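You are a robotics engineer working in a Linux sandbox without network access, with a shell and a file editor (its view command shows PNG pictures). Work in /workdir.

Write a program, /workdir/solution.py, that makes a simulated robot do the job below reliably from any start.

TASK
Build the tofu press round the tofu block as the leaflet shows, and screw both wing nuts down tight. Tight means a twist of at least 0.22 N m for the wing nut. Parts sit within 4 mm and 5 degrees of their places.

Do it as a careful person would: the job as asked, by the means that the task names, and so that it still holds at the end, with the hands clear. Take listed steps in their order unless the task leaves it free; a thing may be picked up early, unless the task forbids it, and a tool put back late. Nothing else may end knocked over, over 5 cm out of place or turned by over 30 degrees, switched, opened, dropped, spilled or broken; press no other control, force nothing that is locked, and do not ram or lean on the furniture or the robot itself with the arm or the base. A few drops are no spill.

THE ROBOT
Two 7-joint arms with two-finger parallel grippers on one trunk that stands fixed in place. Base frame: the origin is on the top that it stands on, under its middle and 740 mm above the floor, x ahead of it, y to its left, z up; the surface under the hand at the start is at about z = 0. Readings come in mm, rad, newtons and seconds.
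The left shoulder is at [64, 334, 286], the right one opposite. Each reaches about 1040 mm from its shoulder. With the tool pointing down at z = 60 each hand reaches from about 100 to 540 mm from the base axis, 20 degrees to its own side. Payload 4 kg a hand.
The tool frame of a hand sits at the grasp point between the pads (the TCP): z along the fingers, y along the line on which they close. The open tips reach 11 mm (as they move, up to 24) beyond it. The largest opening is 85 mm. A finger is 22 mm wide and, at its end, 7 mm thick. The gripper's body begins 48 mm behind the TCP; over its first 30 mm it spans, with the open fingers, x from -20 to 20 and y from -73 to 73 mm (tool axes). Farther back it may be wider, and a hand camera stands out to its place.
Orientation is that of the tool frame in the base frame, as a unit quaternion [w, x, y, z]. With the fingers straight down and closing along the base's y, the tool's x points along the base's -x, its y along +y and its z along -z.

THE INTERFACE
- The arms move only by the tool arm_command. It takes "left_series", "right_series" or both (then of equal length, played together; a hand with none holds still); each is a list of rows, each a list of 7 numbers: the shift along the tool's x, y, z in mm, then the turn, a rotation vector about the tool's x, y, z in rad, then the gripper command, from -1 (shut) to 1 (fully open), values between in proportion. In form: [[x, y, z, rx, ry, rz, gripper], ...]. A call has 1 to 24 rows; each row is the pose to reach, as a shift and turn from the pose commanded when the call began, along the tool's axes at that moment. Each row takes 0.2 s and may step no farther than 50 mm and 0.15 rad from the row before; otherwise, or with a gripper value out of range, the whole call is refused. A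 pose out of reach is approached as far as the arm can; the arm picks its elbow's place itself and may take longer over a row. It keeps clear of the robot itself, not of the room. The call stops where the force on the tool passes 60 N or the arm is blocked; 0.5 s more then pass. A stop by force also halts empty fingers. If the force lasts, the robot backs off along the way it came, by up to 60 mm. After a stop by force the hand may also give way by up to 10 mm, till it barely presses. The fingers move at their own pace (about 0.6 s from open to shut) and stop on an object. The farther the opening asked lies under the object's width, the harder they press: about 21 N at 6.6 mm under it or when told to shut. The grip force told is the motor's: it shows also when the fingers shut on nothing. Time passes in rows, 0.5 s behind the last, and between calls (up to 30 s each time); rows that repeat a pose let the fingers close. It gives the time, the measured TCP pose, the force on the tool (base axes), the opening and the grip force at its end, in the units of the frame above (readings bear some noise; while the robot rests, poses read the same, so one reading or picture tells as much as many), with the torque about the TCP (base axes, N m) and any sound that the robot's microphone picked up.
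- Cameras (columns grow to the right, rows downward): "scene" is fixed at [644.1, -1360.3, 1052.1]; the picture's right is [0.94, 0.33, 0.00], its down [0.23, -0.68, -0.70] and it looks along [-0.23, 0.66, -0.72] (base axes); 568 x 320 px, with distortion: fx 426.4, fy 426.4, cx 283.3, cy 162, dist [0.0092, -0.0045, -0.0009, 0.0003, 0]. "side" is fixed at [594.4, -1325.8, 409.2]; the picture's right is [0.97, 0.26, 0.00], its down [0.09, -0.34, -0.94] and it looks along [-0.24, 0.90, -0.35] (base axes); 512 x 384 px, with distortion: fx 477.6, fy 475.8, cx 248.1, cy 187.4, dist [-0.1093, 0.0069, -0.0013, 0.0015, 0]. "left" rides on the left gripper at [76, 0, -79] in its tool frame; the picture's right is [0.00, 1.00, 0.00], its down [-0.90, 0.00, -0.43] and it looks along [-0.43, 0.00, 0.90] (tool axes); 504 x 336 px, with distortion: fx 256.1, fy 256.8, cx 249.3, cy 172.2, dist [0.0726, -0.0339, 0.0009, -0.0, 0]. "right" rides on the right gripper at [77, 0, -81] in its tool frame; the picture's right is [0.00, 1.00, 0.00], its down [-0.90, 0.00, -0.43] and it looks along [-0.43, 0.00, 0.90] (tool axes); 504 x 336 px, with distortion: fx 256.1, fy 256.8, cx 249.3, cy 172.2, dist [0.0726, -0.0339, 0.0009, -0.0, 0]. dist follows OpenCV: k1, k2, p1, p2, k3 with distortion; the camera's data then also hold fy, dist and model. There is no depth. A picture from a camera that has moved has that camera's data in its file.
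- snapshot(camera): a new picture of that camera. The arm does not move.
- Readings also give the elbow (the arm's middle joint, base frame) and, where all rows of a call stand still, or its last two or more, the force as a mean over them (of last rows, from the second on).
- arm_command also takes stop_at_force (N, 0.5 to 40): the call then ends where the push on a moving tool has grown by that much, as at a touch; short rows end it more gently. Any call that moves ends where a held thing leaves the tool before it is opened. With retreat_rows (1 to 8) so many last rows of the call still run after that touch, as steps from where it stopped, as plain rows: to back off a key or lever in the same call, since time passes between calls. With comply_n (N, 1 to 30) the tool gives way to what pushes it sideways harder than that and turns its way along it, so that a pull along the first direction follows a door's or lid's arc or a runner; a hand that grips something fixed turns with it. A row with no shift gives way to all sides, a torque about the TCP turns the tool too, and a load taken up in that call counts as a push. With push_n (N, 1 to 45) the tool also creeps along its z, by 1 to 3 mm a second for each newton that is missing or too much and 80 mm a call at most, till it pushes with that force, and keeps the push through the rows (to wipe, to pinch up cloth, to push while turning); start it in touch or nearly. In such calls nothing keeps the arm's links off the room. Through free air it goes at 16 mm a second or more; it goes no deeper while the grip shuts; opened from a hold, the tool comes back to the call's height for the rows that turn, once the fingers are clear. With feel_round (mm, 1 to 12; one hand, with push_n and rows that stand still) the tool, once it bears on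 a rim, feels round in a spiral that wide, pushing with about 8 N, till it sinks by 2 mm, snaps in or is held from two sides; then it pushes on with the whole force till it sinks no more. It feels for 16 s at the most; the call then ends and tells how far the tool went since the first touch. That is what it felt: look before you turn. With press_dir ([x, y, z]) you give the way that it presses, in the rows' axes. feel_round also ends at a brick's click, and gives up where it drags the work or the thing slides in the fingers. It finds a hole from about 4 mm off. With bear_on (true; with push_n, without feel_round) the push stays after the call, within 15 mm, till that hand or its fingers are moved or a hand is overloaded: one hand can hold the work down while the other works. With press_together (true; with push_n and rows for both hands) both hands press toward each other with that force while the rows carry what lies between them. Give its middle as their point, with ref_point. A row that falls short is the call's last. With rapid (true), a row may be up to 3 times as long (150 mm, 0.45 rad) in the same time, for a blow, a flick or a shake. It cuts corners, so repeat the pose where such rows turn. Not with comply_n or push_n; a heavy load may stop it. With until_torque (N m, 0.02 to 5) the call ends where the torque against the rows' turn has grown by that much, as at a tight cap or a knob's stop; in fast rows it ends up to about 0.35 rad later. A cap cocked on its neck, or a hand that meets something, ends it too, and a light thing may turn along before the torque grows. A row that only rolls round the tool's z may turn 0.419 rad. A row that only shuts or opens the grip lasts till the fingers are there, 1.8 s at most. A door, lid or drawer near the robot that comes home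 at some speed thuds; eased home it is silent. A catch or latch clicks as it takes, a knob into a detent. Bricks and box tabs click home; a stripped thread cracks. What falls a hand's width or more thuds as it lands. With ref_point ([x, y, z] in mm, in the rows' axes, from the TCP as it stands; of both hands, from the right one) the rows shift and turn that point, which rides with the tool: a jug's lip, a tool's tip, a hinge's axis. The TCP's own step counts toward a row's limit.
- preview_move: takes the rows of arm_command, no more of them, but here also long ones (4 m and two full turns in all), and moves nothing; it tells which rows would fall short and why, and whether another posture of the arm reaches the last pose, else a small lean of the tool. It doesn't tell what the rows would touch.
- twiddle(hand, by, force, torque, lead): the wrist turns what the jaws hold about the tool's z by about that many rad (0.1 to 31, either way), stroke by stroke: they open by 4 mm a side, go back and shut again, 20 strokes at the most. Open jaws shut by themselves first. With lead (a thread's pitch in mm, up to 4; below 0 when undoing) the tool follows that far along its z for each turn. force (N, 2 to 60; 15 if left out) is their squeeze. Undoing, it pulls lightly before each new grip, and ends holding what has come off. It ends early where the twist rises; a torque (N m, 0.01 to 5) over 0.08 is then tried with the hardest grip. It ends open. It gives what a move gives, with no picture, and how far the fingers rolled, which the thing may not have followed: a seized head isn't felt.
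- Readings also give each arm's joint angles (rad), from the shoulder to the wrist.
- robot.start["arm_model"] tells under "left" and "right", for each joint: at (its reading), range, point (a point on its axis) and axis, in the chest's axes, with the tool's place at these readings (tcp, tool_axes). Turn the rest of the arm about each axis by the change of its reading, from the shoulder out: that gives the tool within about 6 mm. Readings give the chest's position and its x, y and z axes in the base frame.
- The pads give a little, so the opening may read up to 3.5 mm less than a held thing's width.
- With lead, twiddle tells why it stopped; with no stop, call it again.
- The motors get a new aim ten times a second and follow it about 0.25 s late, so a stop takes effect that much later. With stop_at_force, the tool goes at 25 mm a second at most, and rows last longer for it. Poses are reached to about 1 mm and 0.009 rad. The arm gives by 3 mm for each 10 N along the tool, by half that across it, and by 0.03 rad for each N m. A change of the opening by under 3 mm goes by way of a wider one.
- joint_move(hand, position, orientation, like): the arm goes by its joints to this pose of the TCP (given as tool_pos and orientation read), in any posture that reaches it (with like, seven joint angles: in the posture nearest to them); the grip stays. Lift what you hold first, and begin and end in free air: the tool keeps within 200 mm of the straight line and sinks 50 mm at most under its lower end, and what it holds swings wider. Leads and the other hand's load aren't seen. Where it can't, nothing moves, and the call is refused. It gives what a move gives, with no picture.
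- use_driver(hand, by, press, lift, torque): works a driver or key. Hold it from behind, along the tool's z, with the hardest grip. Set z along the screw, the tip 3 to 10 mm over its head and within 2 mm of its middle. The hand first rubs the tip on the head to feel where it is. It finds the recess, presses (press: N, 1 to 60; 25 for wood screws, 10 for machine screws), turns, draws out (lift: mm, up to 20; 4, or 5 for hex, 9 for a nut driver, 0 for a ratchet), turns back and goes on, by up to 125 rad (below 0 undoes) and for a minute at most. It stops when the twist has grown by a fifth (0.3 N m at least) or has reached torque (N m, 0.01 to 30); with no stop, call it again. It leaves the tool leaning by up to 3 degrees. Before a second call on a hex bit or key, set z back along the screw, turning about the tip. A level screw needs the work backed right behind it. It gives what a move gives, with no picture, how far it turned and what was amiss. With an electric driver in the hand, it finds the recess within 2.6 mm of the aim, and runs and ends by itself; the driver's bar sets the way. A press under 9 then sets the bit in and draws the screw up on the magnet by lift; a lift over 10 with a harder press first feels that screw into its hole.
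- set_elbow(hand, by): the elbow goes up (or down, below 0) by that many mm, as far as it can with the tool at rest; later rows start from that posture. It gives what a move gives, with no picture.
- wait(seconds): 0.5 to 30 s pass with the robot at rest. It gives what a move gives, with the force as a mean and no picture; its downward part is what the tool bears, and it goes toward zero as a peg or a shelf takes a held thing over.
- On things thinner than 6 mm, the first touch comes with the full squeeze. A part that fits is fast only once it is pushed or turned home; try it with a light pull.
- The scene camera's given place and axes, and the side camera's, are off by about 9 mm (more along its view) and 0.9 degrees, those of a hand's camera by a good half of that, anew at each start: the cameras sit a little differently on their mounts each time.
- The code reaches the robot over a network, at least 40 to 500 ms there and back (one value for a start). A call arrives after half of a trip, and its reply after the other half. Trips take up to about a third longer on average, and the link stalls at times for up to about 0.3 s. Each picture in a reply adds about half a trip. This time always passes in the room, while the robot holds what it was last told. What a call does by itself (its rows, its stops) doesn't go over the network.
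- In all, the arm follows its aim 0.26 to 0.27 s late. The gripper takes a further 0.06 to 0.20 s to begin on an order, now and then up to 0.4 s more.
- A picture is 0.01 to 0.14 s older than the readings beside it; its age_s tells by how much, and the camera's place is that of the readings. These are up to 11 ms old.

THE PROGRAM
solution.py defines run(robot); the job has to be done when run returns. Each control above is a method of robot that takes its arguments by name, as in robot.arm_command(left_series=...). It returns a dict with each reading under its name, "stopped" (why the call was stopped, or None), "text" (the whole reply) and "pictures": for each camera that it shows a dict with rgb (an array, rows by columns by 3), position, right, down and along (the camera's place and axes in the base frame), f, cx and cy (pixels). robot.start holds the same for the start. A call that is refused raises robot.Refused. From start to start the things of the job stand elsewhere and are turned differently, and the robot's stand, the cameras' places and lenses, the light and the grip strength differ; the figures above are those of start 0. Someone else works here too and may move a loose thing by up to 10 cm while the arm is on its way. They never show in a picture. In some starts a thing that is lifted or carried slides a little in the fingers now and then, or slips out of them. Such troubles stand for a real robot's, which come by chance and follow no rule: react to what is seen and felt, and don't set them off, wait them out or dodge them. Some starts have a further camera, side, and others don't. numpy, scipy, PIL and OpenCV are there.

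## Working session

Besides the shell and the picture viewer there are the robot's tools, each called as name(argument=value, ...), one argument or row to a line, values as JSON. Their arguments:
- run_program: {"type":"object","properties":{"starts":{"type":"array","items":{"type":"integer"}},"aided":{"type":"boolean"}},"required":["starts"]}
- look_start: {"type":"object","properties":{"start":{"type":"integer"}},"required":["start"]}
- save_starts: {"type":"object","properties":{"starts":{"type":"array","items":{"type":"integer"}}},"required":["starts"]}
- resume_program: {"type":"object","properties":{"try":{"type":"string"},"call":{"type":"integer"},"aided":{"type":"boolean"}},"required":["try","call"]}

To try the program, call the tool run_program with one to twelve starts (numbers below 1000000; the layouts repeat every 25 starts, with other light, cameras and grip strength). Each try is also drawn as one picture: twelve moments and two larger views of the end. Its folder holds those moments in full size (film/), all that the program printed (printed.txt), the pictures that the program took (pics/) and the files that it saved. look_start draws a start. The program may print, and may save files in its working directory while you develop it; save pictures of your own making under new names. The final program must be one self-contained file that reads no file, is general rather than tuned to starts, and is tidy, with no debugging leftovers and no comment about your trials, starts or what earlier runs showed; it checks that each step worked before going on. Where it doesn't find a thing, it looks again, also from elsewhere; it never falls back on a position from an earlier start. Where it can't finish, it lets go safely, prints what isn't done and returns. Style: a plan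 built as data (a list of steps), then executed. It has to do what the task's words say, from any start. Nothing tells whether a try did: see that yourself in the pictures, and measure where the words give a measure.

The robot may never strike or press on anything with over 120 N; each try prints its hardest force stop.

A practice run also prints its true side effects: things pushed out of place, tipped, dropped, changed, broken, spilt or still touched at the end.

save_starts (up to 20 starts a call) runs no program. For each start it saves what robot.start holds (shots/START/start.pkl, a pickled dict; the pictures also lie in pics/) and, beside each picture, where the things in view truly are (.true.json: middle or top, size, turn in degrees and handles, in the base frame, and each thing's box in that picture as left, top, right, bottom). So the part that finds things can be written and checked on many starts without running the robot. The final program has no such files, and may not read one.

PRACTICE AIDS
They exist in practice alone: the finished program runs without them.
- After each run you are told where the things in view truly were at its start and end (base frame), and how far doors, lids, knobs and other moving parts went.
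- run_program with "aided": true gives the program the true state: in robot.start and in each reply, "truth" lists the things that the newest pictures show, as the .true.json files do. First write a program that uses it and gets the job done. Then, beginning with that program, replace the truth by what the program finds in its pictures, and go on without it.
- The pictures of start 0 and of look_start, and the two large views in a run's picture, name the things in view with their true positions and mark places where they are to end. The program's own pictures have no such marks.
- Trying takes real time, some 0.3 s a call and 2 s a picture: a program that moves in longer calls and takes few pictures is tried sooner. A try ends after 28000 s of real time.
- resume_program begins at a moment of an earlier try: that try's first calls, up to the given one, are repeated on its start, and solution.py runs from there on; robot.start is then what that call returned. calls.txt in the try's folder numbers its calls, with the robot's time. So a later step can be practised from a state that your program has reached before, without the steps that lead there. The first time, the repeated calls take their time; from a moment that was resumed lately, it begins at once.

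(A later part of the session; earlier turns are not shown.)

run_program(
  starts=[2],
  aided=true,
)

```text
start 2: the program ran to its end; ended at 149 s after 121 calls; force stops 0; side effects: none; picture: runs/005_start2/film.png
truly, at the start (base frame, mm): drain board middle [280.0, 259.0, 8.0], turned -161.0 degrees; tofu block middle [350.0, -562.0, 22.0], turned -19.0 degrees; long side board middle [366.0, -351.0, 43.0], turned -4.0 degrees; long side board middle [413.0, -355.0, 43.0], turned -4.0 degrees; short end board middle [270.0, -344.0, 40.0], turned -4.0 degrees; short end board middle [318.0, -348.0, 40.0], turned -4.0 degrees; pressing lid middle [186.0, -337.0, 20.0], turned -94.0 degrees; cross bar middle [339.0, 115.0, 8.0], turned 10.0 degrees; wing nut middle [196.0, -151.0, 11.0], turned -129.0 degrees; wing nut middle [217.0, 4.0, 11.0], turned -166.0 degrees; tofu press leaflet middle [580.0, -64.0, 133.0], turned -92.0 degrees; oblong saucer middle [350.0, -562.0, 5.0], turned -16.0 degrees; press base middle [370.0, -100.0, 71.0], turned -90.0 degrees; board stand middle [342.0, -349.0, 8.0], turned -94.0 degrees
truly, at the end (base frame, mm): drain board middle [280.0, 259.0, 8.0], turned -161.0 degrees; tofu block middle [350.0, -562.0, 22.0], turned -19.0 degrees; long side board middle [366.0, -351.0, 43.0], turned -4.0 degrees; long side board middle [413.0, -355.0, 43.0], turned -4.0 degrees; short end board middle [270.0, -344.0, 40.0], turned -4.0 degrees; short end board middle [318.0, -348.0, 40.0], turned -4.0 degrees; pressing lid middle [186.0, -337.0, 20.0], turned -94.0 degrees; cross bar middle [339.0, 115.0, 8.0], turned 10.0 degrees; wing nut middle [196.0, -151.0, 11.0], turned -129.0 degrees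; wing nut middle [217.0, 4.0, 11.0], turned -166.0 degrees; press base middle [370.0, -100.0, 71.0], turned -90.0 degrees; tofu press leaflet middle [580.0, -64.0, 133.0], turned -92.0 degrees
73, 2.531, -0.405, 1.066, 0.972] []
go right [ 196. -182.  200.] err [-1.3000e+00 -1.5721e+02 -1.0000e-01] [-0.1531  0.1693 -1.5772] None [-1.216, -0.567, -0.473, 2.531, -0.405, 1.066, 0.972] []
go right [ 196. -182.   47.] err [  -1.3  -157.31  152.87] [-0.1531  0.1693 -1.5772] None [-1.216, -0.567, -0.473, 2.531, -0.405, 1.066, 0.972] []
go right [ 195. -339.  200.] err [ 0.1 -0.1 -0.2] [-0.0061  0.008   0.0016] None [-1.103, -0.536, -0.452, 2.529, -0.367, 1.03, 0.862] []
go right [217.  -3. 200.] err [-1.4   2.29  2.5 ] [-0.0018 -0.0014  0.0002] None [-1.271, -0.771, -1.929, 1.614, -0.44, 1.482, 0.983] []
go right [217.  -3.  51.] err [-0.8  -2.81  1.42] [ 0.001   0.0009 -0.003 ] None [-1.401, -0.929, -2.21, 1.787, -0.559, 1.105, 0.981] []
go right [222.  -1.  51.] err [ 1.68  2.02 -1.58] [0.0014 0.0021 0.0036] None [-1.328, -0.805, -2.37, 1.941, -0.305, 0.731, 1.422] []
go right [224.   1. 200.] err [-0.8 -0.8  2.2] [0.0044 0.0003 0.0005] None [-1.196, -0.536, -2.196, 1.785, -0.101, 1.119, 1.354] []
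go right [343.  90. 200.] err [ 2.34  0.51 -3.  ] [-0.0069 -0.0012  0.0021] None [-1.868, -0.546, -2.367, 1.707, -0.817, 1.035, 1.581] []
go right [343.  90. 107.] err [-1.26  0.71  0.87] [ 0.0031  0.002  -0.0031] None [-1.941, -0.672, -2.473, 1.833, -1.016, 0.857, 1.799] []
go right [343.  91. 200.] err [ 2.  -2.2  0.6] [ 0.0015 -0.0013 -0.0003] None [-1.868, -0.534, -2.363, 1.719, -0.822, 1.035, 1.587] []
go right [335. 139. 200.] err [-2.57  1.52 -0.5 ] [ 0.0006 -0.0053 -0.0051] None [-1.686, -0.86, -2.25, 1.127, -0.499, 1.489, 1.061] []
go right [335. 139. 107.] err [-2.87 -0.98 -2.62] [-0.0042 -0.0004  0.0073] None [-1.686, -0.958, -2.302, 1.265, -0.557, 1.283, 1.107] []
go right [332. 138. 200.] err [1.  1.9 2.1] [0. 0. 0.] None [-1.7, -0.852, -2.274, 1.119, -0.48, 1.496, 1.061] []
go right [290. 232. 200.] err [ 2.25 -0.77 -1.1 ] [-0.0007  0.0039  0.0008] None [-1.773, -0.717, -2.466, 1.358, -0.817, 1.141, 1.4] []
go right [290. 232.  67.] err [-3.65  1.43  0.27] [0.002  0.0044 0.0007] None [-1.806, -0.881, -2.569, 1.506, -0.995, 0.888, 1.609] []
go right [286. 233. 200.] err [-1.3 -3.8  1.3] [ 0.0002 -0.0025 -0.0021] None [-1.756, -0.703, -2.461, 1.379, -0.815, 1.131, 1.395] []
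go right [272. 262. 200.] err [ 3.25  2.62 -0.6 ] [-0.0015  0.0008 -0.0017] None [-1.593, -0.958, -2.435, 0.827, -0.309, 1.461, 1.719] []
go right [272. 262.  73.] err [-0.25 -0.28  2.39] [ 0.0029 -0.004   0.005 ] None [-1.553, -1.068, -2.459, 1.033, -0.356, 1.171, 1.721] []
```

```bash
cd /workdir; cat > dev/m2.py <<'E'
import pickle,numpy as np,cv2,sys
L=pickle.load(open(sys.argv[1]+'/log.pkl','rb'))
ims=[]
for i,(t,c,r,l) in enumerate(L):
    im=r['pictures'][c]['rgb'][:,:,::-1].copy();im=cv2.convertScaleAbs(im,alpha=1.4);cv2.putText(im,f'{i} {t}',(5,20),0,.6,(0,255,255));ims.append(cv2.resize(im,None,fx=.75,fy=.75,interpolation=cv2.INTER_AREA))
while len(ims)%5: ims.append(ims[0]*0)
cv2.imwrite('pics/m.png',np.vstack([np.hstack(ims[i:i+5]) for i in range(0,len(ims),5)]))
E
python3 dev/m2.py runs/005_start2; cut -c1-150 runs/005_start2/printed.txt | head -42
```

```text
go left [480 380 380] err [ 0.3 -0.5 -0.1] [-0.001  -0.0039  0.0071] None [-0.871, 0.735, -1.665, 1.295, 0.764, 1.831, 3.056] []
go right [ 400 -500  300] err [0.9 0.9 0. ] [-0.0002  0.0028  0.0024] None [0.459, 0.909, 1.984, 1.698, -0.838, 1.81, -3.061] []
go right [368. -90. 246.] err [  17.73 -270.36   34.14] [-0.16   -0.0299  0.001 ] None [0.714, 1.1, 2.227, 1.873, -0.866, 2.047, -3.068] []
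go right [377. -93. 246.] err [   7.96 -267.34   34.14] [-0.1591  0.0483  0.9575] None [0.714, 1.098, 2.227, 1.873, -0.864, 2.047, -3.067] []
go right [ 381. -100.  246.] err [   3.98 -259.5    33.04] [-0.1409  0.1064  1.7416] None [0.714, 1.094, 2.225, 1.881, -0.864, 2.046, -3.061] []
go right [ 377. -107.  246.] err [   6.16 -251.36   31.94] [-0.1149  0.1825  2.5146] None [0.719, 1.098, 2.234, 1.894, -0.866, 2.04, -3.065] []
go right [ 370. -111.  246.] err [2.9  1.72 1.94] [ 0.004   0.0028 -0.0003] None [1.607, 0.794, 1.578, 1.681, -0.555, 1.492, -1.543] []
go right [ 365. -109.  246.] err [ 0.16  0.31 -1.36] [ 0.0008 -0.0016 -0.0025] None [1.513, 0.897, 1.651, 1.637, -0.663, 1.677, -1.925] []
go right [ 370. -158.  218.] err [ 0.   -1.79 -1.05] [-0.0041 -0.0029  0.0027] None [1.513, 0.59, 1.581, 1.981, -0.679, 1.253, -1.248] []
go right [ 373. -100.  227.] err [-0.27  1.    0.74] [0.004  0.0005 0.0005] None [1.808, 0.346, 1.346, 2.019, -0.297, 0.841, -0.337] []
go right [370. -42. 218.] err [1.4  0.09 0.95] [ 0.0012 -0.0028  0.0015] None [1.274, 0.44, 0.721, 1.696, -0.262, 1.148, 1.087] []
go right [371. -42. 219.] err [0. 0. 0.] [0. 0. 0.] None [1.274, 0.438, 0.721, 1.698, -0.262, 1.147, 1.087] []
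go right [ 369. -199.  200.] err [-2.05 -2.97 -2.7 ] [-0.0031  0.0047  0.0019] None [1.218, 0.248, 0.721, 2.061, 0.117, 0.897, 1.511] []
go right [ 369. -199.  176.] err [1.55 2.73 0.13] [-0.0004  0.0005 -0.0019] None [1.223, 0.309, 0.74, 2.084, 0.066, 0.824, 1.539] []
go right [ 359. -194.  174.] err [-0.17  0.03  0.58] [-0.0003  0.0038 -0.0002] None [1.461, 0.213, 0.731, 2.3, 0.522, 0.611, 1.445] []
go right [ 359. -194.  200.] err [0.  1.  1.8] [0.0024 0.0014 0.0003] None [1.48, 0.138, 0.721, 2.25, 0.527, 0.731, 1.459] []
go right [ 314. -316.  200.] err [-0.35 -2.09 -1.5 ] [ 0.003  -0.006  -0.0008] None [1.093, -0.047, 0.983, 2.283, 0.112, 0.85, 2.086] []
go right [ 314. -316.  192.] err [-0.25 -0.19 -0.12] [-0.0072  0.0054  0.0006] None [1.089, -0.002, 0.995, 2.288, 0.073, 0.833, 2.126] []
go right [ 342. -306.  192.] err [-1.1  -0.13  1.78] [-0.0016 -0.     -0.0014] None [1.155, 0.159, 1.155, 2.192, -0.117, 0.887, 1.637] []
go right [ 373. -318.  192.] err [1.96 0.26 0.58] [-0.005  -0.0008 -0.0012] None [1.054, 0.38, 1.285, 2.08, -0.374, 1.012, 1.208] []
go right [ 385. -349.  192.] err [ 0.87  0.9  -2.02] [ 0.0038 -0.001  -0.0061] None [0.937, 0.536, 1.428, 2.04, -0.564, 1.14, 0.747] []
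go right [ 386. -348.  200.] err [-0.4 -1.7  0.2] [ 0.002  -0.002   0.0019] None [0.956, 0.525, 1.461, 2.023, -0.546, 1.169, 0.745] []
go right [ 373. -380.  200.] err [-2.04  1.84  1.2 ] [-0.0025  0.0023 -0.0049] None [0.895, 0.656, 1.665, 2.059, -0.677, 1.295, 0.26] []
go right [ 373. -380.  192.] err [ 0.16 -0.36 -0.42] [0.0022 0.0025 0.0032] None [0.862, 0.661, 1.627, 2.072, -0.698, 1.271, 0.284] []
go right [ 342. -392.  192.] err [1.2  1.13 1.08] [ 0.0001 -0.007  -0.003 ] None [0.852, 0.789, 1.871, 2.176, -0.789, 1.391, -0.22] []
go right [ 314. -382.  192.] err [ 0.45 -0.81 -0.62] [ 0.0028  0.0056 -0.0052] None [0.845, 0.934, 2.079, 2.272, -0.813, 1.529, -0.709] []
go right [ 342. -322.  195.] err [ 0.1   0.4  -0.88] [-0.0067  0.0003  0.0014] None [1.34, 1.22, 2.086, 2.166, -0.763, 1.428, -0.586] []
go right [ 342. -322.  200.] err [-1.2  0.6  1.2] [0. 0. 0.] None [1.347, 1.208, 2.101, 2.159, -0.747, 1.436, -0.59] []
go right [ 465. -355.  200.] err [-0.41 -1.7   0.1 ] [ 0.0039  0.0029 -0.0009] None [0.513, 0.901, 1.162, 1.388, -0.548, 1.747, 0.653] []
go right [ 465. -355.  125.] err [-3.01 -1.1  -2.  ] [0.0024 0.001  0.0015] None [0.517, 1.004, 1.124, 1.492, -0.634, 1.593, 0.688] []
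go right [ 462. -356.  200.] err [ 4.5  1.1 -1.5] [0. 0. 0.] None [0.524, 0.904, 1.171, 1.391, -0.557, 1.74, 0.651] []
go right [ 345. -562.  200.] err [-2.02  2.7   4.8 ] [-0.0063  0.0049  0.0036] None [0.246, 0.382, 1.326, 2.053, -0.593, 0.997, 1.384] []
go right [ 345. -562.  120.] err [ 1.38  0.1  -1.59] [-0.0019 -0.0012 -0.0021] None [0.012, 0.545, 1.086, 2.176, -0.881, 0.815, 1.649] []
go right [ 346. -562.  200.] err [-2.4 -2.3  1.2] [0. 0. 0.] None [0.202, 0.389, 1.295, 2.051, -0.611, 0.991, 1.4] []
go right [ 350. -596.  200.] err [ 2.7  -0.69 -1.  ] [0.0018 0.0042 0.0005] None [-0.084, 0.848, 1.442, 1.695, -0.831, 1.648, 0.093] []
go right [ 350. -596.  114.] err [ 0.1  -3.29 -1.11] [ 0.003  -0.0023 -0.0046] None [-0.134, 0.979, 1.346, 1.81, -0.969, 1.506, 0.201] []
go right [ 351. -599.  200.] err [0.4 0.1 1.8] [0. 0. 0.] None [-0.087, 0.846, 1.452, 1.696, -0.834, 1.653, 0.101] []
go right [ 192. -337.  200.] err [ 2.75 -2.9   0.1 ] [ 0.0082  0.0048 -0.0295] None [-1.194, -0.56, -0.469, 2.531, -0.398, 1.056, 0.932] []
go right [ 192. -337.  158.] err [ 2.95 -2.9  42.1 ] [ 0.0082  0.0048 -0.0295] None [-1.192, -0.559, -0.471, 2.531, -0.398, 1.054, 0.93] []
go right [ 186. -313.  117.] err [  8.5  -26.85  81.88] [ 0.2375 -0.2266 -1.5729] None [-1.218, -0.565, -0.475, 2.534, -0.407, 1.061, 0.974] []
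go right [ 194. -340.  200.] err [0.2 0.2 0. ] [-0.    -0.002 -0.   ] None [-1.216, -0.567, -0.473, 2.531, -0.405, 1.066, 0.972] []
go right [ 196. -182.  200.] err [-1.3000e+00 -1.5721e+02 -1.0000e-01] [-0.1531  0.1693 -1.5772] None [-1.216, -0.567, -0.473, 2.531, -0.405, 1.066, 0
```

View /workdir/pics/m.png

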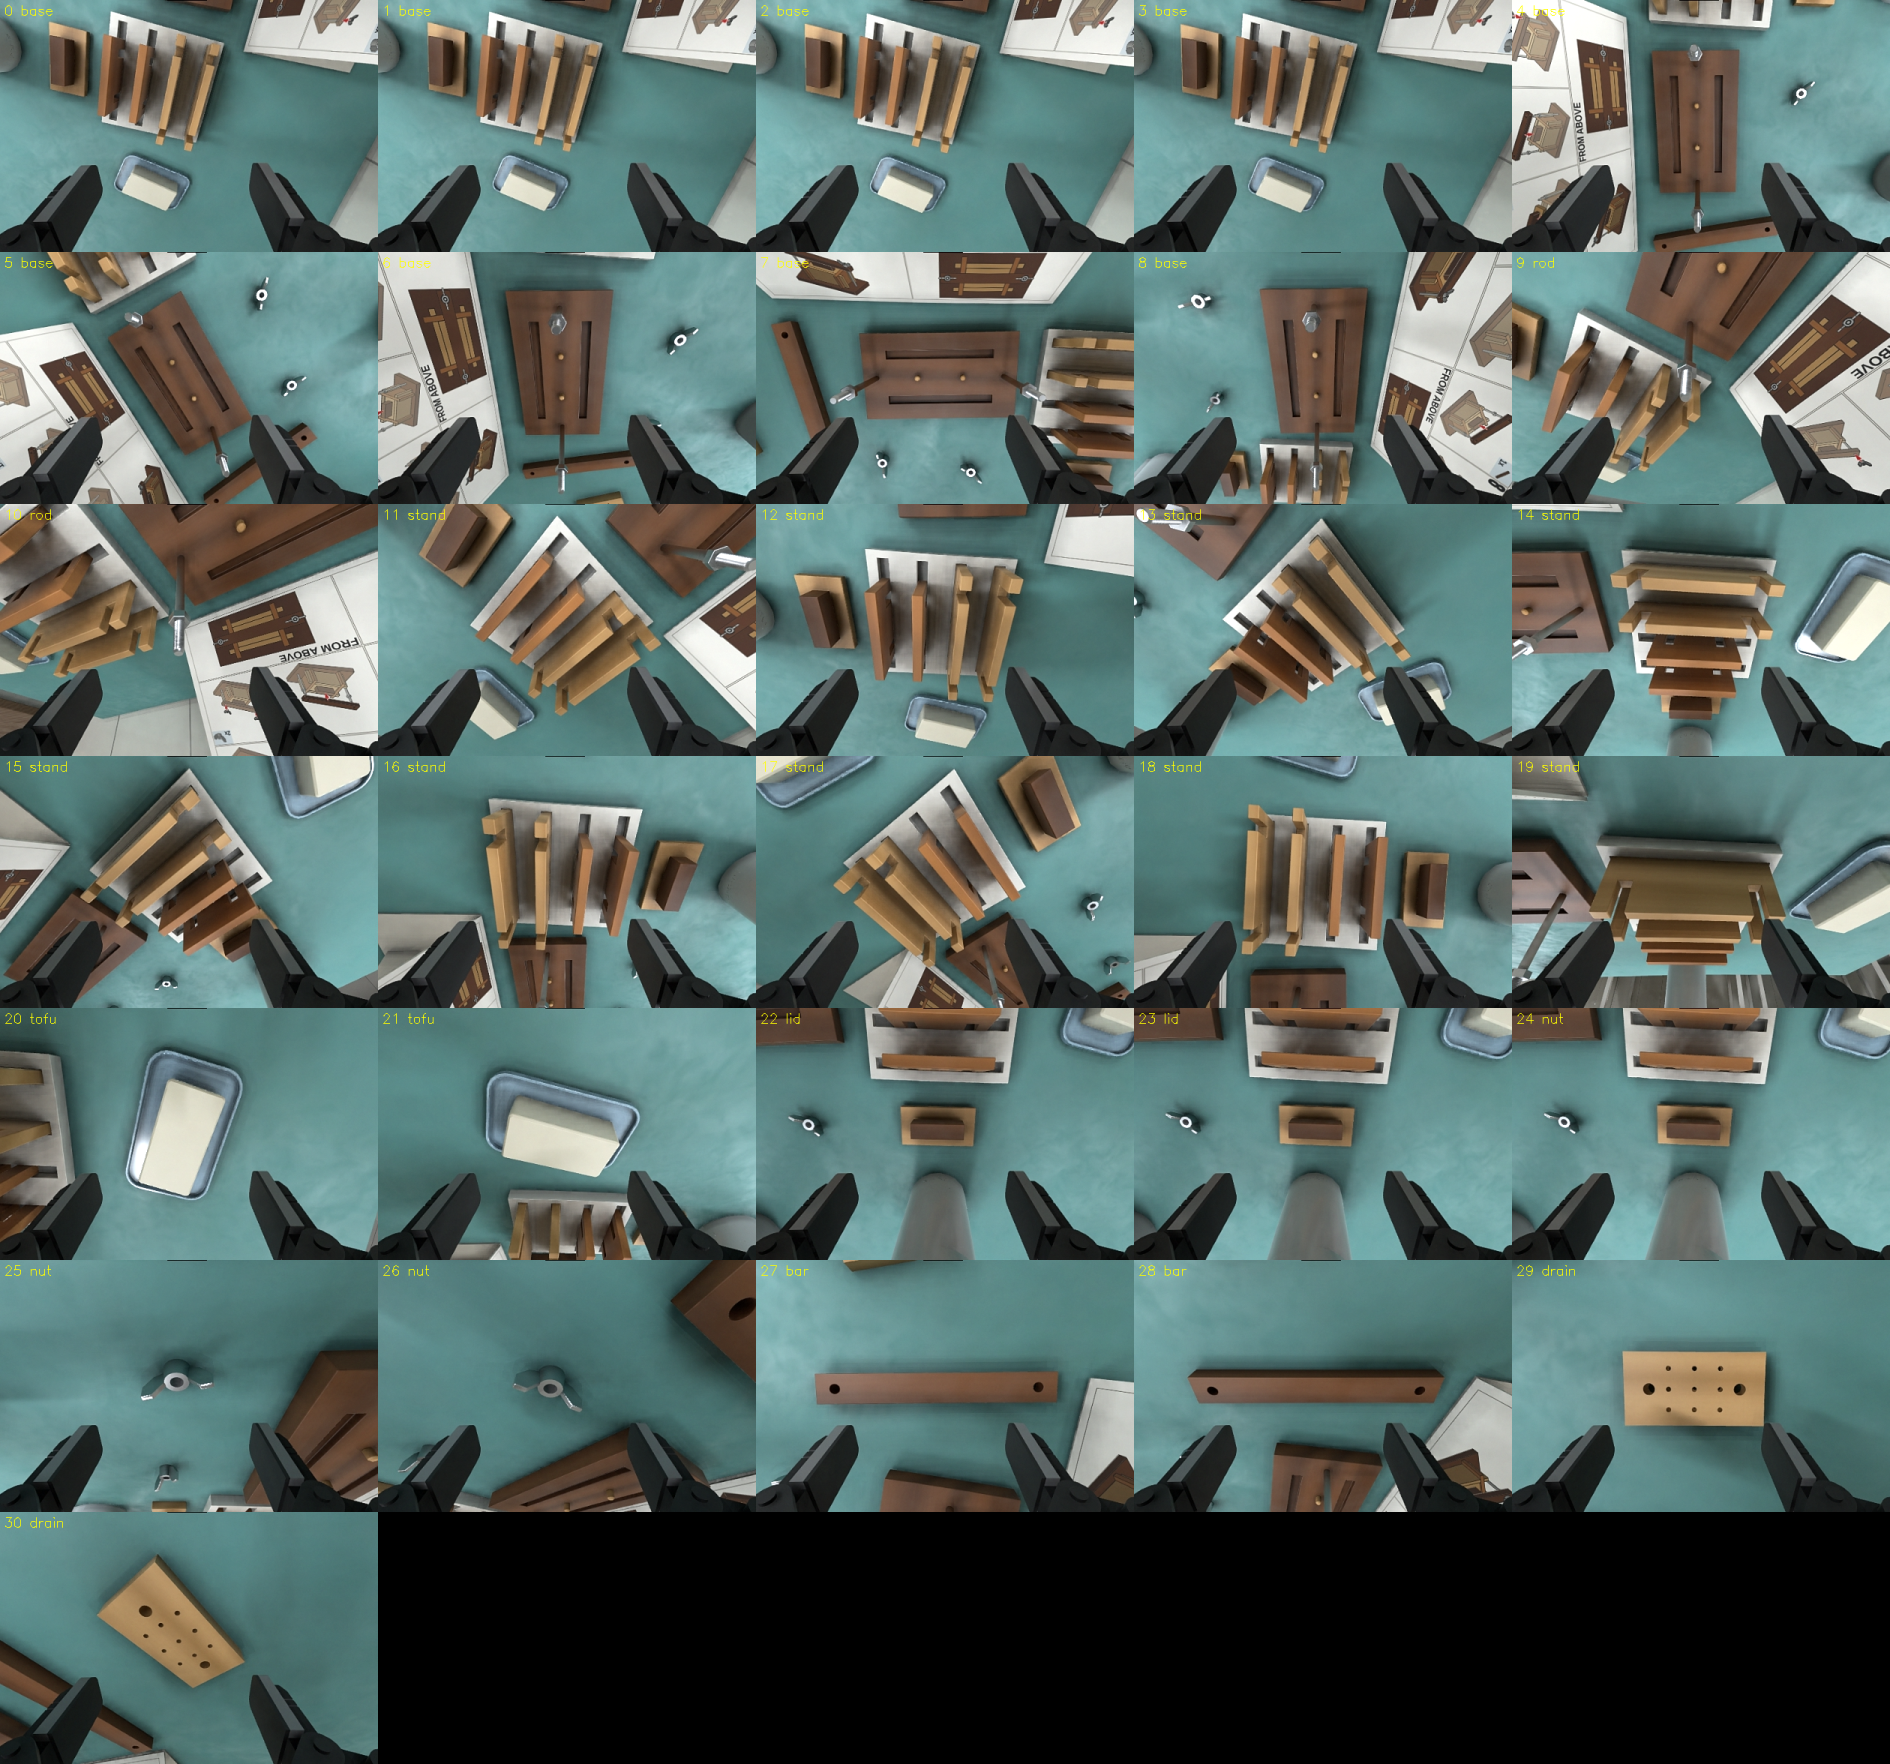

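```bash
cd /workdir; cat > dev/zoom.py <<'E'
import pickle,numpy as np,cv2,sys
L=pickle.load(open('runs/005_start2/log.pkl','rb'))
def z(i,x,y,w,h,k):
    t,c,r,l=L[i];im=cv2.convertScaleAbs(r['pictures'][c]['rgb'][y:y+h,x:x+w,::-1].copy(),alpha=1.6)
    return cv2.resize(im,(900,450) if k==2 else (450,450),interpolation=cv2.INTER_CUBIC)
cv2.imwrite('pics/z.png',np.vstack([np.hstack([z(7,85,80,320,160,2),z(10,160,50,160,160,1),z(11,380,10,124,124,1)]),np.hstack([z(19,90,100,320,160,2),z(25,180,105,110,110,1),z(26,170,115,110,110,1)]),np.hstack([z(14,110,110,300,150,2),z(17,310,0,130,130,1),z(9,30,80,180,180,1)])]))
E
python3 dev/zoom.py
```

```text
(no output)
```

View /workdir/pics/z.png

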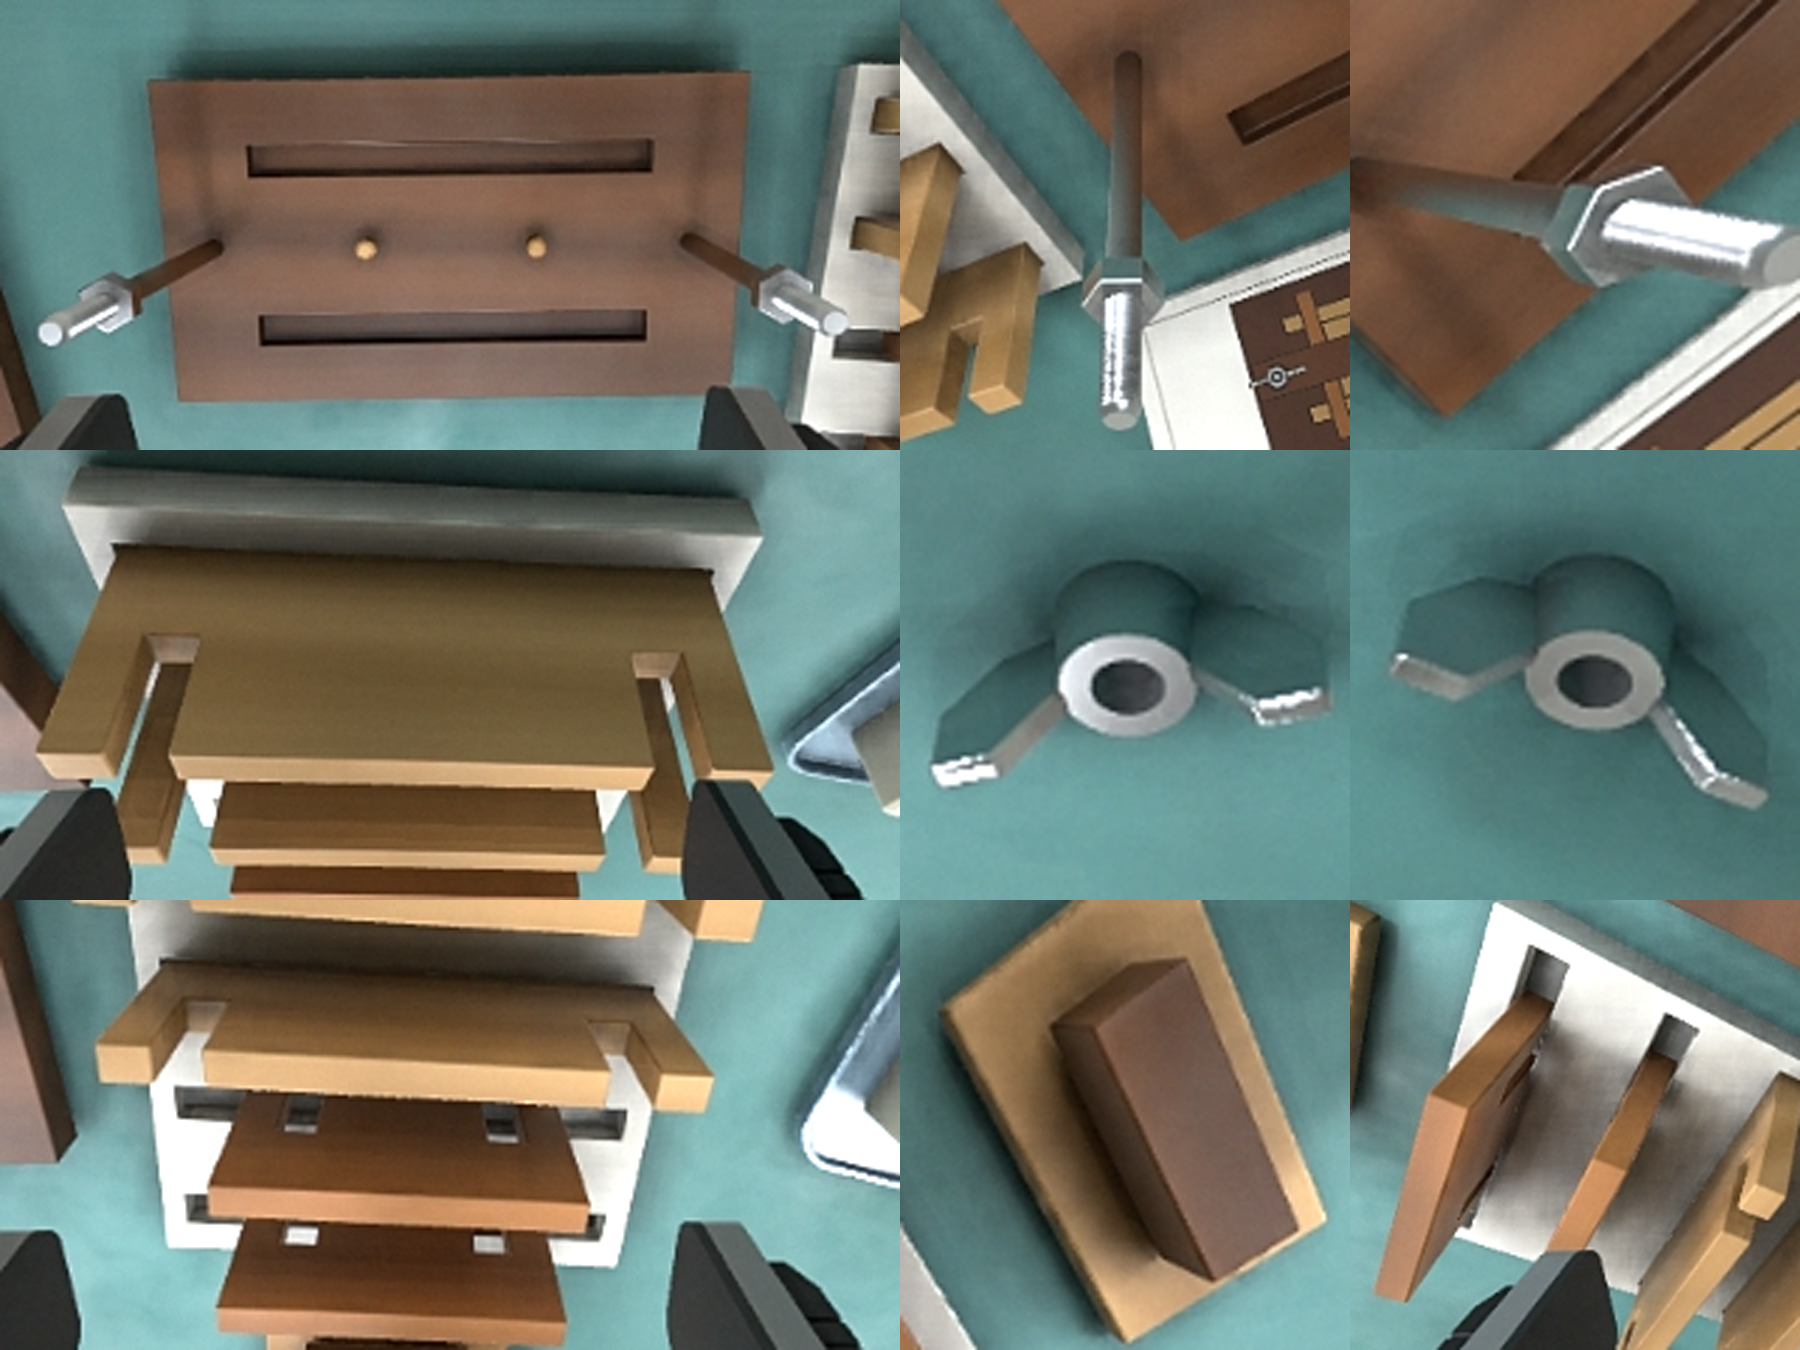

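```bash
cd /workdir; cat > dev/meas.py <<'E'
import pickle,numpy as np,cv2,sys
from scipy.spatial.transform import Rotation as Rot
from scipy.optimize import least_squares
from scipy.spatial import cKDTree
np.set_printoptions(precision=3,suppress=True,linewidth=170)
L=pickle.load(open('runs/005_start2/log.pkl','rb'))
V=[r['pictures'][c] for t,c,r,l in L]
use=[0]+list(range(4,23))+list(range(25,31))
def proj(v,cal,P):
    R=np.column_stack([v['right'],v['down'],v['along']]);c=v['position']+R@cal[:3];R=R@Rot.from_rotvec(cal[3:6]/1000).as_matrix()
    Q=(P-c)@R;z=np.maximum(Q[:,2],1);x=np.clip(Q[:,0]/z,-1.3,1.3);y=np.clip(Q[:,1]/z,-1.1,1.1);k1,k2,p1,p2,_=v['dist'];r=x*x+y*y;s=1+(k1+cal[9]/1000)*r+k2*r*r
    f=1+cal[6]/1000
    return np.column_stack([v['f']*f*(x*s+2*p1*x*y+p2*(r+2*x*x))+v['cx']+cal[7],v['fy']*f*(y*s+p1*(r+2*y*y)+2*p2*x*y)+v['cy']+cal[8]]),c
def seg(a,b,n):
    a=np.array(a,float);b=np.array(b,float);t=(np.arange(n)+1)/(n+1);d=(b-a)/np.linalg.norm(b-a)
    return np.hstack([a+t[:,None]*(b-a),np.tile(d,(n,1))])
def rect(x0,x1,y0,y1,z,nx,ny): return [seg((x0,y,z),(x1,y,z),nx) for y in(y0,y1)]+[seg((x,y0,z),(x,y1,z),ny) for x in(x0,x1)]
def box(x0,x1,y0,y1,z0,z1,nx,ny,nz,bot=True): return rect(x0,x1,y0,y1,z1,nx,ny)+(rect(x0,x1,y0,y1,z0,nx,ny) if bot else [])+[seg((x,y,z0),(x,y,z1),nz) for x in(x0,x1) for y in(y0,y1)]
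def circ(x,y,z,r,n):
    a=np.arange(n)*2*np.pi/n;return [np.column_stack([x+r*np.cos(a),y+r*np.sin(a),z+0*a,-np.sin(a),np.cos(a),0*a])]
D=dict(bl=120,bw=68,bh=18,gy=37,gw=6.8,gl=83,rx=99,rr=3.3,rh=142,ll=82,lt=6,lh=80,nx=62,nw=6.8,nz=46,sl=58,st=6,sh=74,sx=37,sw=6.8,sz=40,dl=54,dw=28.5,dh=16,dx=35,dr=4.7,cl=117,cw=15,ch=16,cx=99,cr=5,il=54,iw=29,ih=12,hl=35,hw=11,hh=40,tl=92,th=16,no=8,ni=4,nh=12,ps=48)
def shapes(d):
    g=type('o',(),d);S={}
    S['base']=(box(-g.bl,g.bl,-g.bw,g.bw,0,g.bh,40,24,2,False)+rect(-g.gl,g.gl,g.gy-g.gw,g.gy+g.gw,g.bh,30,3)+rect(-g.gl,g.gl,-g.gy-g.gw,-g.gy+g.gw,g.bh,30,3)+circ(g.rx,0,g.rh,g.rr,10)+circ(-g.rx,0,g.rh,g.rr,10),[(-g.bl,-g.bw,0,g.bl,g.bw,g.bh)]+[(s*g.rx-5,-5,0,s*g.rx+5,5,139) for s in(1,-1)])
    e=rect(-g.nx+g.nw,g.nx-g.nw,-g.lt,g.lt,g.lh,20,3);b=[(-g.nx+g.nw,-g.lt,0,g.nx-g.nw,g.lt,g.lh),(-g.ll,-g.lt,0,g.ll,g.lt,g.nz)]
    for s in(1,-1):
        e+=rect(s*(g.nx+g.nw),s*g.ll,-g.lt,g.lt,g.lh,3,3)+[seg((s*x,y,g.nz),(s*x,y,g.lh),6) for x in(g.nx-g.nw,g.nx+g.nw,g.ll) for y in(-g.lt,g.lt)]+[seg((s*(g.nx-g.nw),y,g.nz),(s*(g.nx+g.nw),y,g.nz),3) for y in(-g.lt,g.lt)]
        b.append((min(s*(g.nx+g.nw),s*g.ll),-g.lt,0,max(s*(g.nx+g.nw),s*g.ll),g.lt,g.lh))
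    S['long']=(e,b)
    e=box(-g.sl,g.sl,-g.st,g.st,20,g.sh,20,3,8,False)
    for s in(1,-1): e+=[seg((s*x,y,18),(s*x,y,g.sz),4) for x in(g.sx-g.sw,g.sx+g.sw) for y in(-g.st,g.st)]+[seg((s*(g.sx-g.sw),y,g.sz),(s*(g.sx+g.sw),y,g.sz),3) for y in(-g.st,g.st)]
    S['short']=(e,[(-g.sl,-g.st,0,g.sl,g.st,g.sh)])
    S['drain']=(box(-g.dl,g.dl,-g.dw,g.dw,0,g.dh,20,10,2,False)+circ(g.dx,0,g.dh,g.dr,14)+circ(-g.dx,0,g.dh,g.dr,14),[(-g.dl,-g.dw,0,g.dl,g.dw,g.dh)])
    S['bar']=(box(-g.cl,g.cl,-g.cw,g.cw,0,g.ch,40,6,2,False)+circ(g.cx,0,g.ch,g.cr,14)+circ(-g.cx,0,g.ch,g.cr,14),[(-g.cl,-g.cw,0,g.cl,g.cw,g.ch)])
    S['lid']=(box(-g.il,g.il,-g.iw,g.iw,0,g.ih,20,10,2,False)+box(-g.hl,g.hl,-g.hw,g.hw,g.ih,g.hh,14,4,4),[(-g.il,-g.iw,0,g.il,g.iw,g.ih),(-g.hl,-g.hw,0,g.hl,g.hw,g.hh)])
    S['stand']=(box(-g.tl,g.tl,-g.tl,g.tl,0,g.th,30,30,2,False),[(-g.tl,-g.tl,0,g.tl,g.tl,g.th)])
    S['nut']=(circ(0,0,g.nh,g.no,20)+circ(0,0,g.nh,g.ni,14),[])
    return {k:(np.vstack(e),np.array(b,float).reshape(-1,6)) for k,(e,b) in S.items()}
O=[('base',370,-100,-90),('long',366,-351,86),('long',413,-355,86),('short',270,-344,86),('short',318,-348,86),('lid',186,-337,-94),('bar',339,115,10),('drain',280,259,-161),('stand',342,-349,-94),('nut',196,-151,-129),('nut',217,4,-166)]
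def Rz(d): return Rot.from_euler('z',d,degrees=True).as_matrix()
def world(d,po):
    S=shapes(d);return np.vstack([np.hstack([S[o[0]][0][:,:3]@Rz(p[2]).T+[p[0],p[1],0],S[o[0]][0][:,3:]@Rz(p[2]).T]) for o,p in zip(O,po)]),S
fm=np.zeros((336,504),np.uint8)
cv2.fillPoly(fm,[np.array([(0,285),(105,212),(140,212),(145,250),(100,336),(0,336)]),np.array([(504,285),(365,210),(328,210),(325,255),(375,336),(504,336)])],1)
cal=np.zeros(10);po=np.array([o[1:] for o in O],float);keys=list(D);d0=np.array([D[k] for k in keys],float);dv=d0.copy()
for it,rng in enumerate([8,6,4,3,3,2.5,2,2,2]):
    W,S=world(dict(zip(keys,dv)),po);M=[]
    for i in use:
        v=V[i];uv,c=proj(v,cal,W[:,:3]);t=proj(v,cal,W[:,:3]+W[:,3:]*.5)[0]-uv;tl=np.linalg.norm(t,axis=1)+1e-9;t/=tl[:,None];n=t[:,::-1]*[1,-1]
        ok=(uv>6).all(1)&(uv<[498,330]).all(1)&(tl>.15);ok[ok]&=fm[uv[ok,1].astype(int),uv[ok,0].astype(int)]==0
        for o,p in zip(O,po):
            a=(W[:,:3]-[p[0],p[1],0])@Rz(p[2]);dd=(c-[p[0],p[1],0])@Rz(p[2])-a
            for b in S[o[0]][1]:
                t0=(b[:3]+.05-a)/dd;t1=(b[3:]-.05-a)/dd;ok&=~(np.maximum(np.minimum(t0,t1).max(1),0)<np.maximum(t0,t1).min(1))
        id=np.where(ok)[0]
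        if len(id)<3: continue
        dd=uv[id][:,None]-uv[id][None];dn=np.abs((dd*n[id][:,None]).sum(2));dt=np.abs((dd*t[id][:,None]).sum(2))
        id=id[~((dn>.4)&(dn<2.5)&(dt<3)&(np.abs(t[id]@t[id].T)>.97)).any(1)]
        s=np.arange(-rng-1,rng+1.01,.25);im=v['rgb'].astype(np.float32);pr=0
        for k in(-1,0,1):
            g=(uv[id][:,None]+n[id][:,None]*s[None,:,None]+k*t[id][:,None]).astype(np.float32);pr=pr+cv2.remap(im,g[...,0],g[...,1],cv2.INTER_CUBIC)/3
        G=np.linalg.norm(pr[:,6:]-pr[:,:-6],axis=2);ss=s[3:-3]
        pk=(G[:,1:-1]>G[:,:-2])&(G[:,1:-1]>=G[:,2:]);sc=np.where(pk,G[:,1:-1]*np.exp(-.5*(ss[1:-1]/rng)**2),0);j=sc.argmax(1)+1;r=np.arange(len(id))
        a,b,cc=G[r,j-1],G[r,j],G[r,j+1];off=ss[j]+.25*.5*(a-cc)/(a-2*b+cc-1e-9);g=sc.max(1)>10
        M.append((i,id[g],(uv[id]+n[id]*off[:,None])[g],n[id][g]))
    def res(x,split=False):
        c=x[:10];p=x[10:10+po.size].reshape(-1,3);d=x[10+po.size:];W,_=world(dict(zip(keys,d)),p)
        r=[((proj(V[i],c,W[id,:3])[0]-q)*n).sum(1) for i,id,q,n in M]
        if split: return r
        return np.concatenate(r+[(d-d0)*(3 if it<2 else .05),(p-po).ravel()*.01,c[:6]*.01,c[6:]*(.02 if it>3 and len(sys.argv)>1 else 300)])
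    x=least_squares(res,np.r_[cal,po.ravel(),dv],loss='cauchy',f_scale=max(.3,rng/8),max_nfev=15).x
    cal=x[:10];po=x[10:10+po.size].reshape(-1,3);dv=x[10+po.size:];r=res(x,True)
    print(it,cal,np.median(np.abs(np.concatenate(r))))
print(po);print({k:round(float(v),2) for k,v in zip(keys,dv)})
for (i,id,q,n),rr in zip(M,r):
    w=np.abs(rr)<1;print(i,len(id),round(np.median(np.abs(rr)),2),np.linalg.lstsq(n[w],rr[w],rcond=None)[0],end=' | ')
pickle.dump(cal,open('dev/cal2.pkl','wb'))
E
time python3 dev/meas.py; echo; python3 dev/meas.py 1 | tail -14
```

```text
0 [ 6.438  3.676  5.269  5.25  -0.281 11.941  0.    -0.001 -0.    -0.   ] 0.5935149181488839
1 [ 7.364  3.739  5.632  5.355 -2.189 13.016 -0.    -0.    -0.     0.   ] 0.2178963525431339
2 [ 7.393  3.751  5.638  5.435 -2.26  12.973  0.    -0.    -0.     0.   ] 0.20718503487370424
3 [ 7.379  3.748  5.649  5.453 -2.199 13.003  0.    -0.    -0.     0.   ] 0.20377319495021204
4 [ 7.383  3.747  5.649  5.452 -2.209 13.004  0.    -0.    -0.     0.   ] 0.20350757608075043
5 [ 7.378  3.745  5.655  5.45  -2.188 12.973  0.    -0.    -0.     0.   ] 0.20043568291030478
6 [ 7.373  3.739  5.653  5.439 -2.171 12.956  0.    -0.    -0.     0.   ] 0.19786492944746947
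7 [ 7.378  3.738  5.653  5.435 -2.185 12.956  0.    -0.    -0.     0.   ] 0.19883645092272678
8 [ 7.376  3.74   5.657  5.446 -2.178 12.953  0.    -0.    -0.     0.   ] 0.1989495128819515
[[ 370.63  -100.228  -90.037]
 [ 366.02  -351.2     85.668]
 [ 413.865 -354.772   85.661]
 [ 270.222 -344.072   85.713]
 [ 318.109 -347.638   85.67 ]
 [ 186.38  -337.035  -93.665]
 [ 339.529  114.975    9.531]
 [ 284.588  246.892 -161.045]
 [ 342.266 -349.554  -94.297]
 [ 199.502 -151.505  -93.834]
 [ 219.44     2.982 -164.873]]
{'bl': 119.66, 'bw': 67.78, 'bh': 21.86, 'gy': 35.98, 'gw': 6.79, 'gl': 82.9, 'rx': 94.86, 'rr': 1.26, 'rh': 141.63, 'll': 81.81, 'lt': 5.67, 'lh': 79.8, 'nx': 61.01, 'nw': 6.78, 'nz': 45.86, 'sl': 57.73, 'st': 5.58, 'sh': 73.68, 'sx': 36.1, 'sw': 6.5, 'sz': 40.36, 'dl': 54.11, 'dw': 41.32, 'dh': 16.11, 'dx': 38.38, 'dr': -9.01, 'cl': 116.97, 'cw': 14.83, 'ch': 16.0, 'cx': 99.06, 'cr': 4.73, 'il': 53.8, 'iw': 28.52, 'ih': 11.26, 'hl': 35.82, 'hw': 10.57, 'hh': 38.92, 'tl': 91.96, 'th': 15.77, 'no': 6.04, 'ni': 6.02, 'nh': 11.88, 'ps': 48.0}
0 467 0.17 [-0.142  0.077] | 4 455 0.22 [0.199 0.045] | 5 495 0.15 [ 0.121 -0.038] | 6 440 0.16 [-0.085  0.005] | 7 623 0.18 [0.003 0.068] | 8 588 0.18 [0.076 0.015] | 9 525 0.39 [0.429 0.015] | 10 457 0.22 [-0.19  -0.083] | 11 604 0.19 [-0.029  0.016] | 12 566 0.21 [-0.207 -0.065] | 13 528 0.15 [-0.1    0.059] | 14 642 0.23 [0.044 0.078] | 15 623 0.18 [ 0.016 -0.   ] | 16 725 0.2 [-0.034  0.037] | 17 676 0.22 [-0.16  -0.038] | 18 520 0.17 [0.084 0.049] | 19 397 0.21 [0.083 0.081] | 20 47 0.36 [-0.354  0.063] | 21 167 0.28 [-0.044  0.076] | 22 320 0.28 [-0.077 -0.266] | 25 130 0.31 [ 0.07 -0.08] | 26 210 0.45 [ 0.032 -0.289] | 27 158 0.19 [-0.029 -0.087] | 28 255 0.13 [0.01  0.051] | 29 37 0.14 [ 0.075 -0.043] | 30 107 0.13 [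 0.017 -0.092] | 
8 [ 7.198  3.521  5.573  6.534 -3.312 13.141 -0.127 -0.522 -0.541  1.736] 0.1963762618753359
[[ 370.592 -100.178  -90.038]
 [ 366.028 -351.201   85.693]
 [ 413.9   -354.775   85.68 ]
 [ 270.191 -344.077   85.744]
 [ 318.09  -347.642   85.694]
 [ 186.362 -337.029  -93.684]
 [ 339.427  114.977    9.537]
 [ 284.492  246.774 -161.057]
 [ 342.274 -349.56   -94.305]
 [ 199.462 -151.528 -120.654]
 [ 219.361    3.007 -167.287]]
{'bl': 119.68, 'bw': 67.81, 'bh': 21.85, 'gy': 36.0, 'gw': 6.79, 'gl': 82.92, 'rx': 95.05, 'rr': 1.35, 'rh': 141.59, 'll': 81.83, 'lt': 5.67, 'lh': 79.78, 'nx': 61.05, 'nw': 6.78, 'nz': 45.88, 'sl': 57.75, 'st': 5.58, 'sh': 73.67, 'sx': 36.11, 'sw': 6.52, 'sz': 40.45, 'dl': 54.14, 'dw': 41.45, 'dh': 16.17, 'dx': 38.59, 'dr': -9.18, 'cl': 116.99, 'cw': 14.84, 'ch': 15.97, 'cx': 99.1, 'cr': 4.74, 'il': 53.82, 'iw': 28.51, 'ih': 11.25, 'hl': 35.84, 'hw': 10.56, 'hh': 38.9, 'tl': 91.99, 'th': 15.82, 'no': 6.03, 'ni': 6.02, 'nh': 11.79, 'ps': 48.0}
0 470 0.17 [-0.171  0.061] | 4 455 0.2 [0.165 0.055] | 5 495 0.17 [0.153 0.014] | 6 440 0.17 [-0.112 -0.022] | 7 626 0.17 [0.011 0.025] | 8 590 0.16 [-0.011 -0.041] | 9 526 0.4 [ 0.422 -0.01 ] | 10 458 0.22 [-0.158 -0.069] | 11 622 0.19 [-0.001  0.023] | 12 566 0.2 [-0.197 -0.059] | 13 527 0.16 [-0.104  0.046] | 14 642 0.22 [0.039 0.083] | 15 624 0.18 [ 0.011 -0.018] | 16 724 0.21 [-0.037  0.017] | 17 676 0.21 [-0.151 -0.068] | 18 520 0.18 [0.101 0.048] | 19 397 0.19 [0.12  0.065] | 20 46 0.24 [-0.202  0.153] | 21 168 0.27 [-0.037  0.125] | 22 321 0.29 [-0.107 -0.233] | 25 129 0.32 [0.159 0.049] | 26 209 0.35 [ 0.114 -0.278] | 27 157 0.19 [-0.053 -0.061] | 28 254 0.12 [-0.022  0.045] | 29 37 0.13 [-0.019  0.005] | 30 107 0.11 [ 0.036 -0.096] | 
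real	1m24.393s
user	1m50.536s
sys	0m0.462s
```

```bash
cd /workdir; cat > dev/orth.py <<'E'
exec(open('dev/meas.py').read().split('def seg')[0])
cal=np.array([7.376,3.74,5.657,5.446,-2.178,12.953,0,0,0,0])
def patch(i,o,u,v,w,h,k,grid=5,gain=1.5):
    a,b=np.meshgrid((np.arange(int(w*k))+.5)/k-w/2,(np.arange(int(h*k))+.5)/k-h/2)
    P=np.array(o)+a[...,None]*np.array(u)+b[...,None]*np.array(v)
    uv=proj(V[i],cal,P.reshape(-1,3))[0].reshape(*a.shape,2).astype(np.float32)
    im=cv2.convertScaleAbs(cv2.remap(V[i]['rgb'][:,:,::-1].copy(),uv[...,0],uv[...,1],cv2.INTER_CUBIC),alpha=gain)
    for x in np.arange(-(w//2//grid)*grid,w/2,grid):
        for y in np.arange(-(h//2//grid)*grid,h/2,grid): cv2.circle(im,(int((x+w/2)*k),int((y+h/2)*k)),2 if x==0 or y==0 else 1,(0,0,255),-1)
    return im
U=lambda d:np.array([np.cos(np.radians(d)),np.sin(np.radians(d)),0]);Z=[0,0,-1]
r1=np.hstack([patch(29,[280,259,16],U(19),U(-71),120,64,7.5),patch(25,[217,4,12],U(14),U(-76),30,32,15,2),patch(26,[217,4,12],U(14),U(-76),30,32,15,2)])
r2=np.hstack([patch(25,np.array([217,4,10])+U(104)*1.5,U(14),Z,60,32,15,2),patch(10,[370.3,-199,125],U(60),Z,45,48,10),patch(6,[370.3,-1,125],U(0),Z,45,48,10)])
r3=np.hstack([patch(7,[370,-100,30],U(90),U(0),90,48,10),patch(10,[370.3,-134,25],U(30),Z,30,32,15),patch(11,[370.3,-199,142],U(0),U(-90),30,32,15,2)])
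cv2.imwrite('pics/z.png',np.vstack([r1,r2,r3]))
E
python3 dev/orth.py
```

```text
(no output)
```

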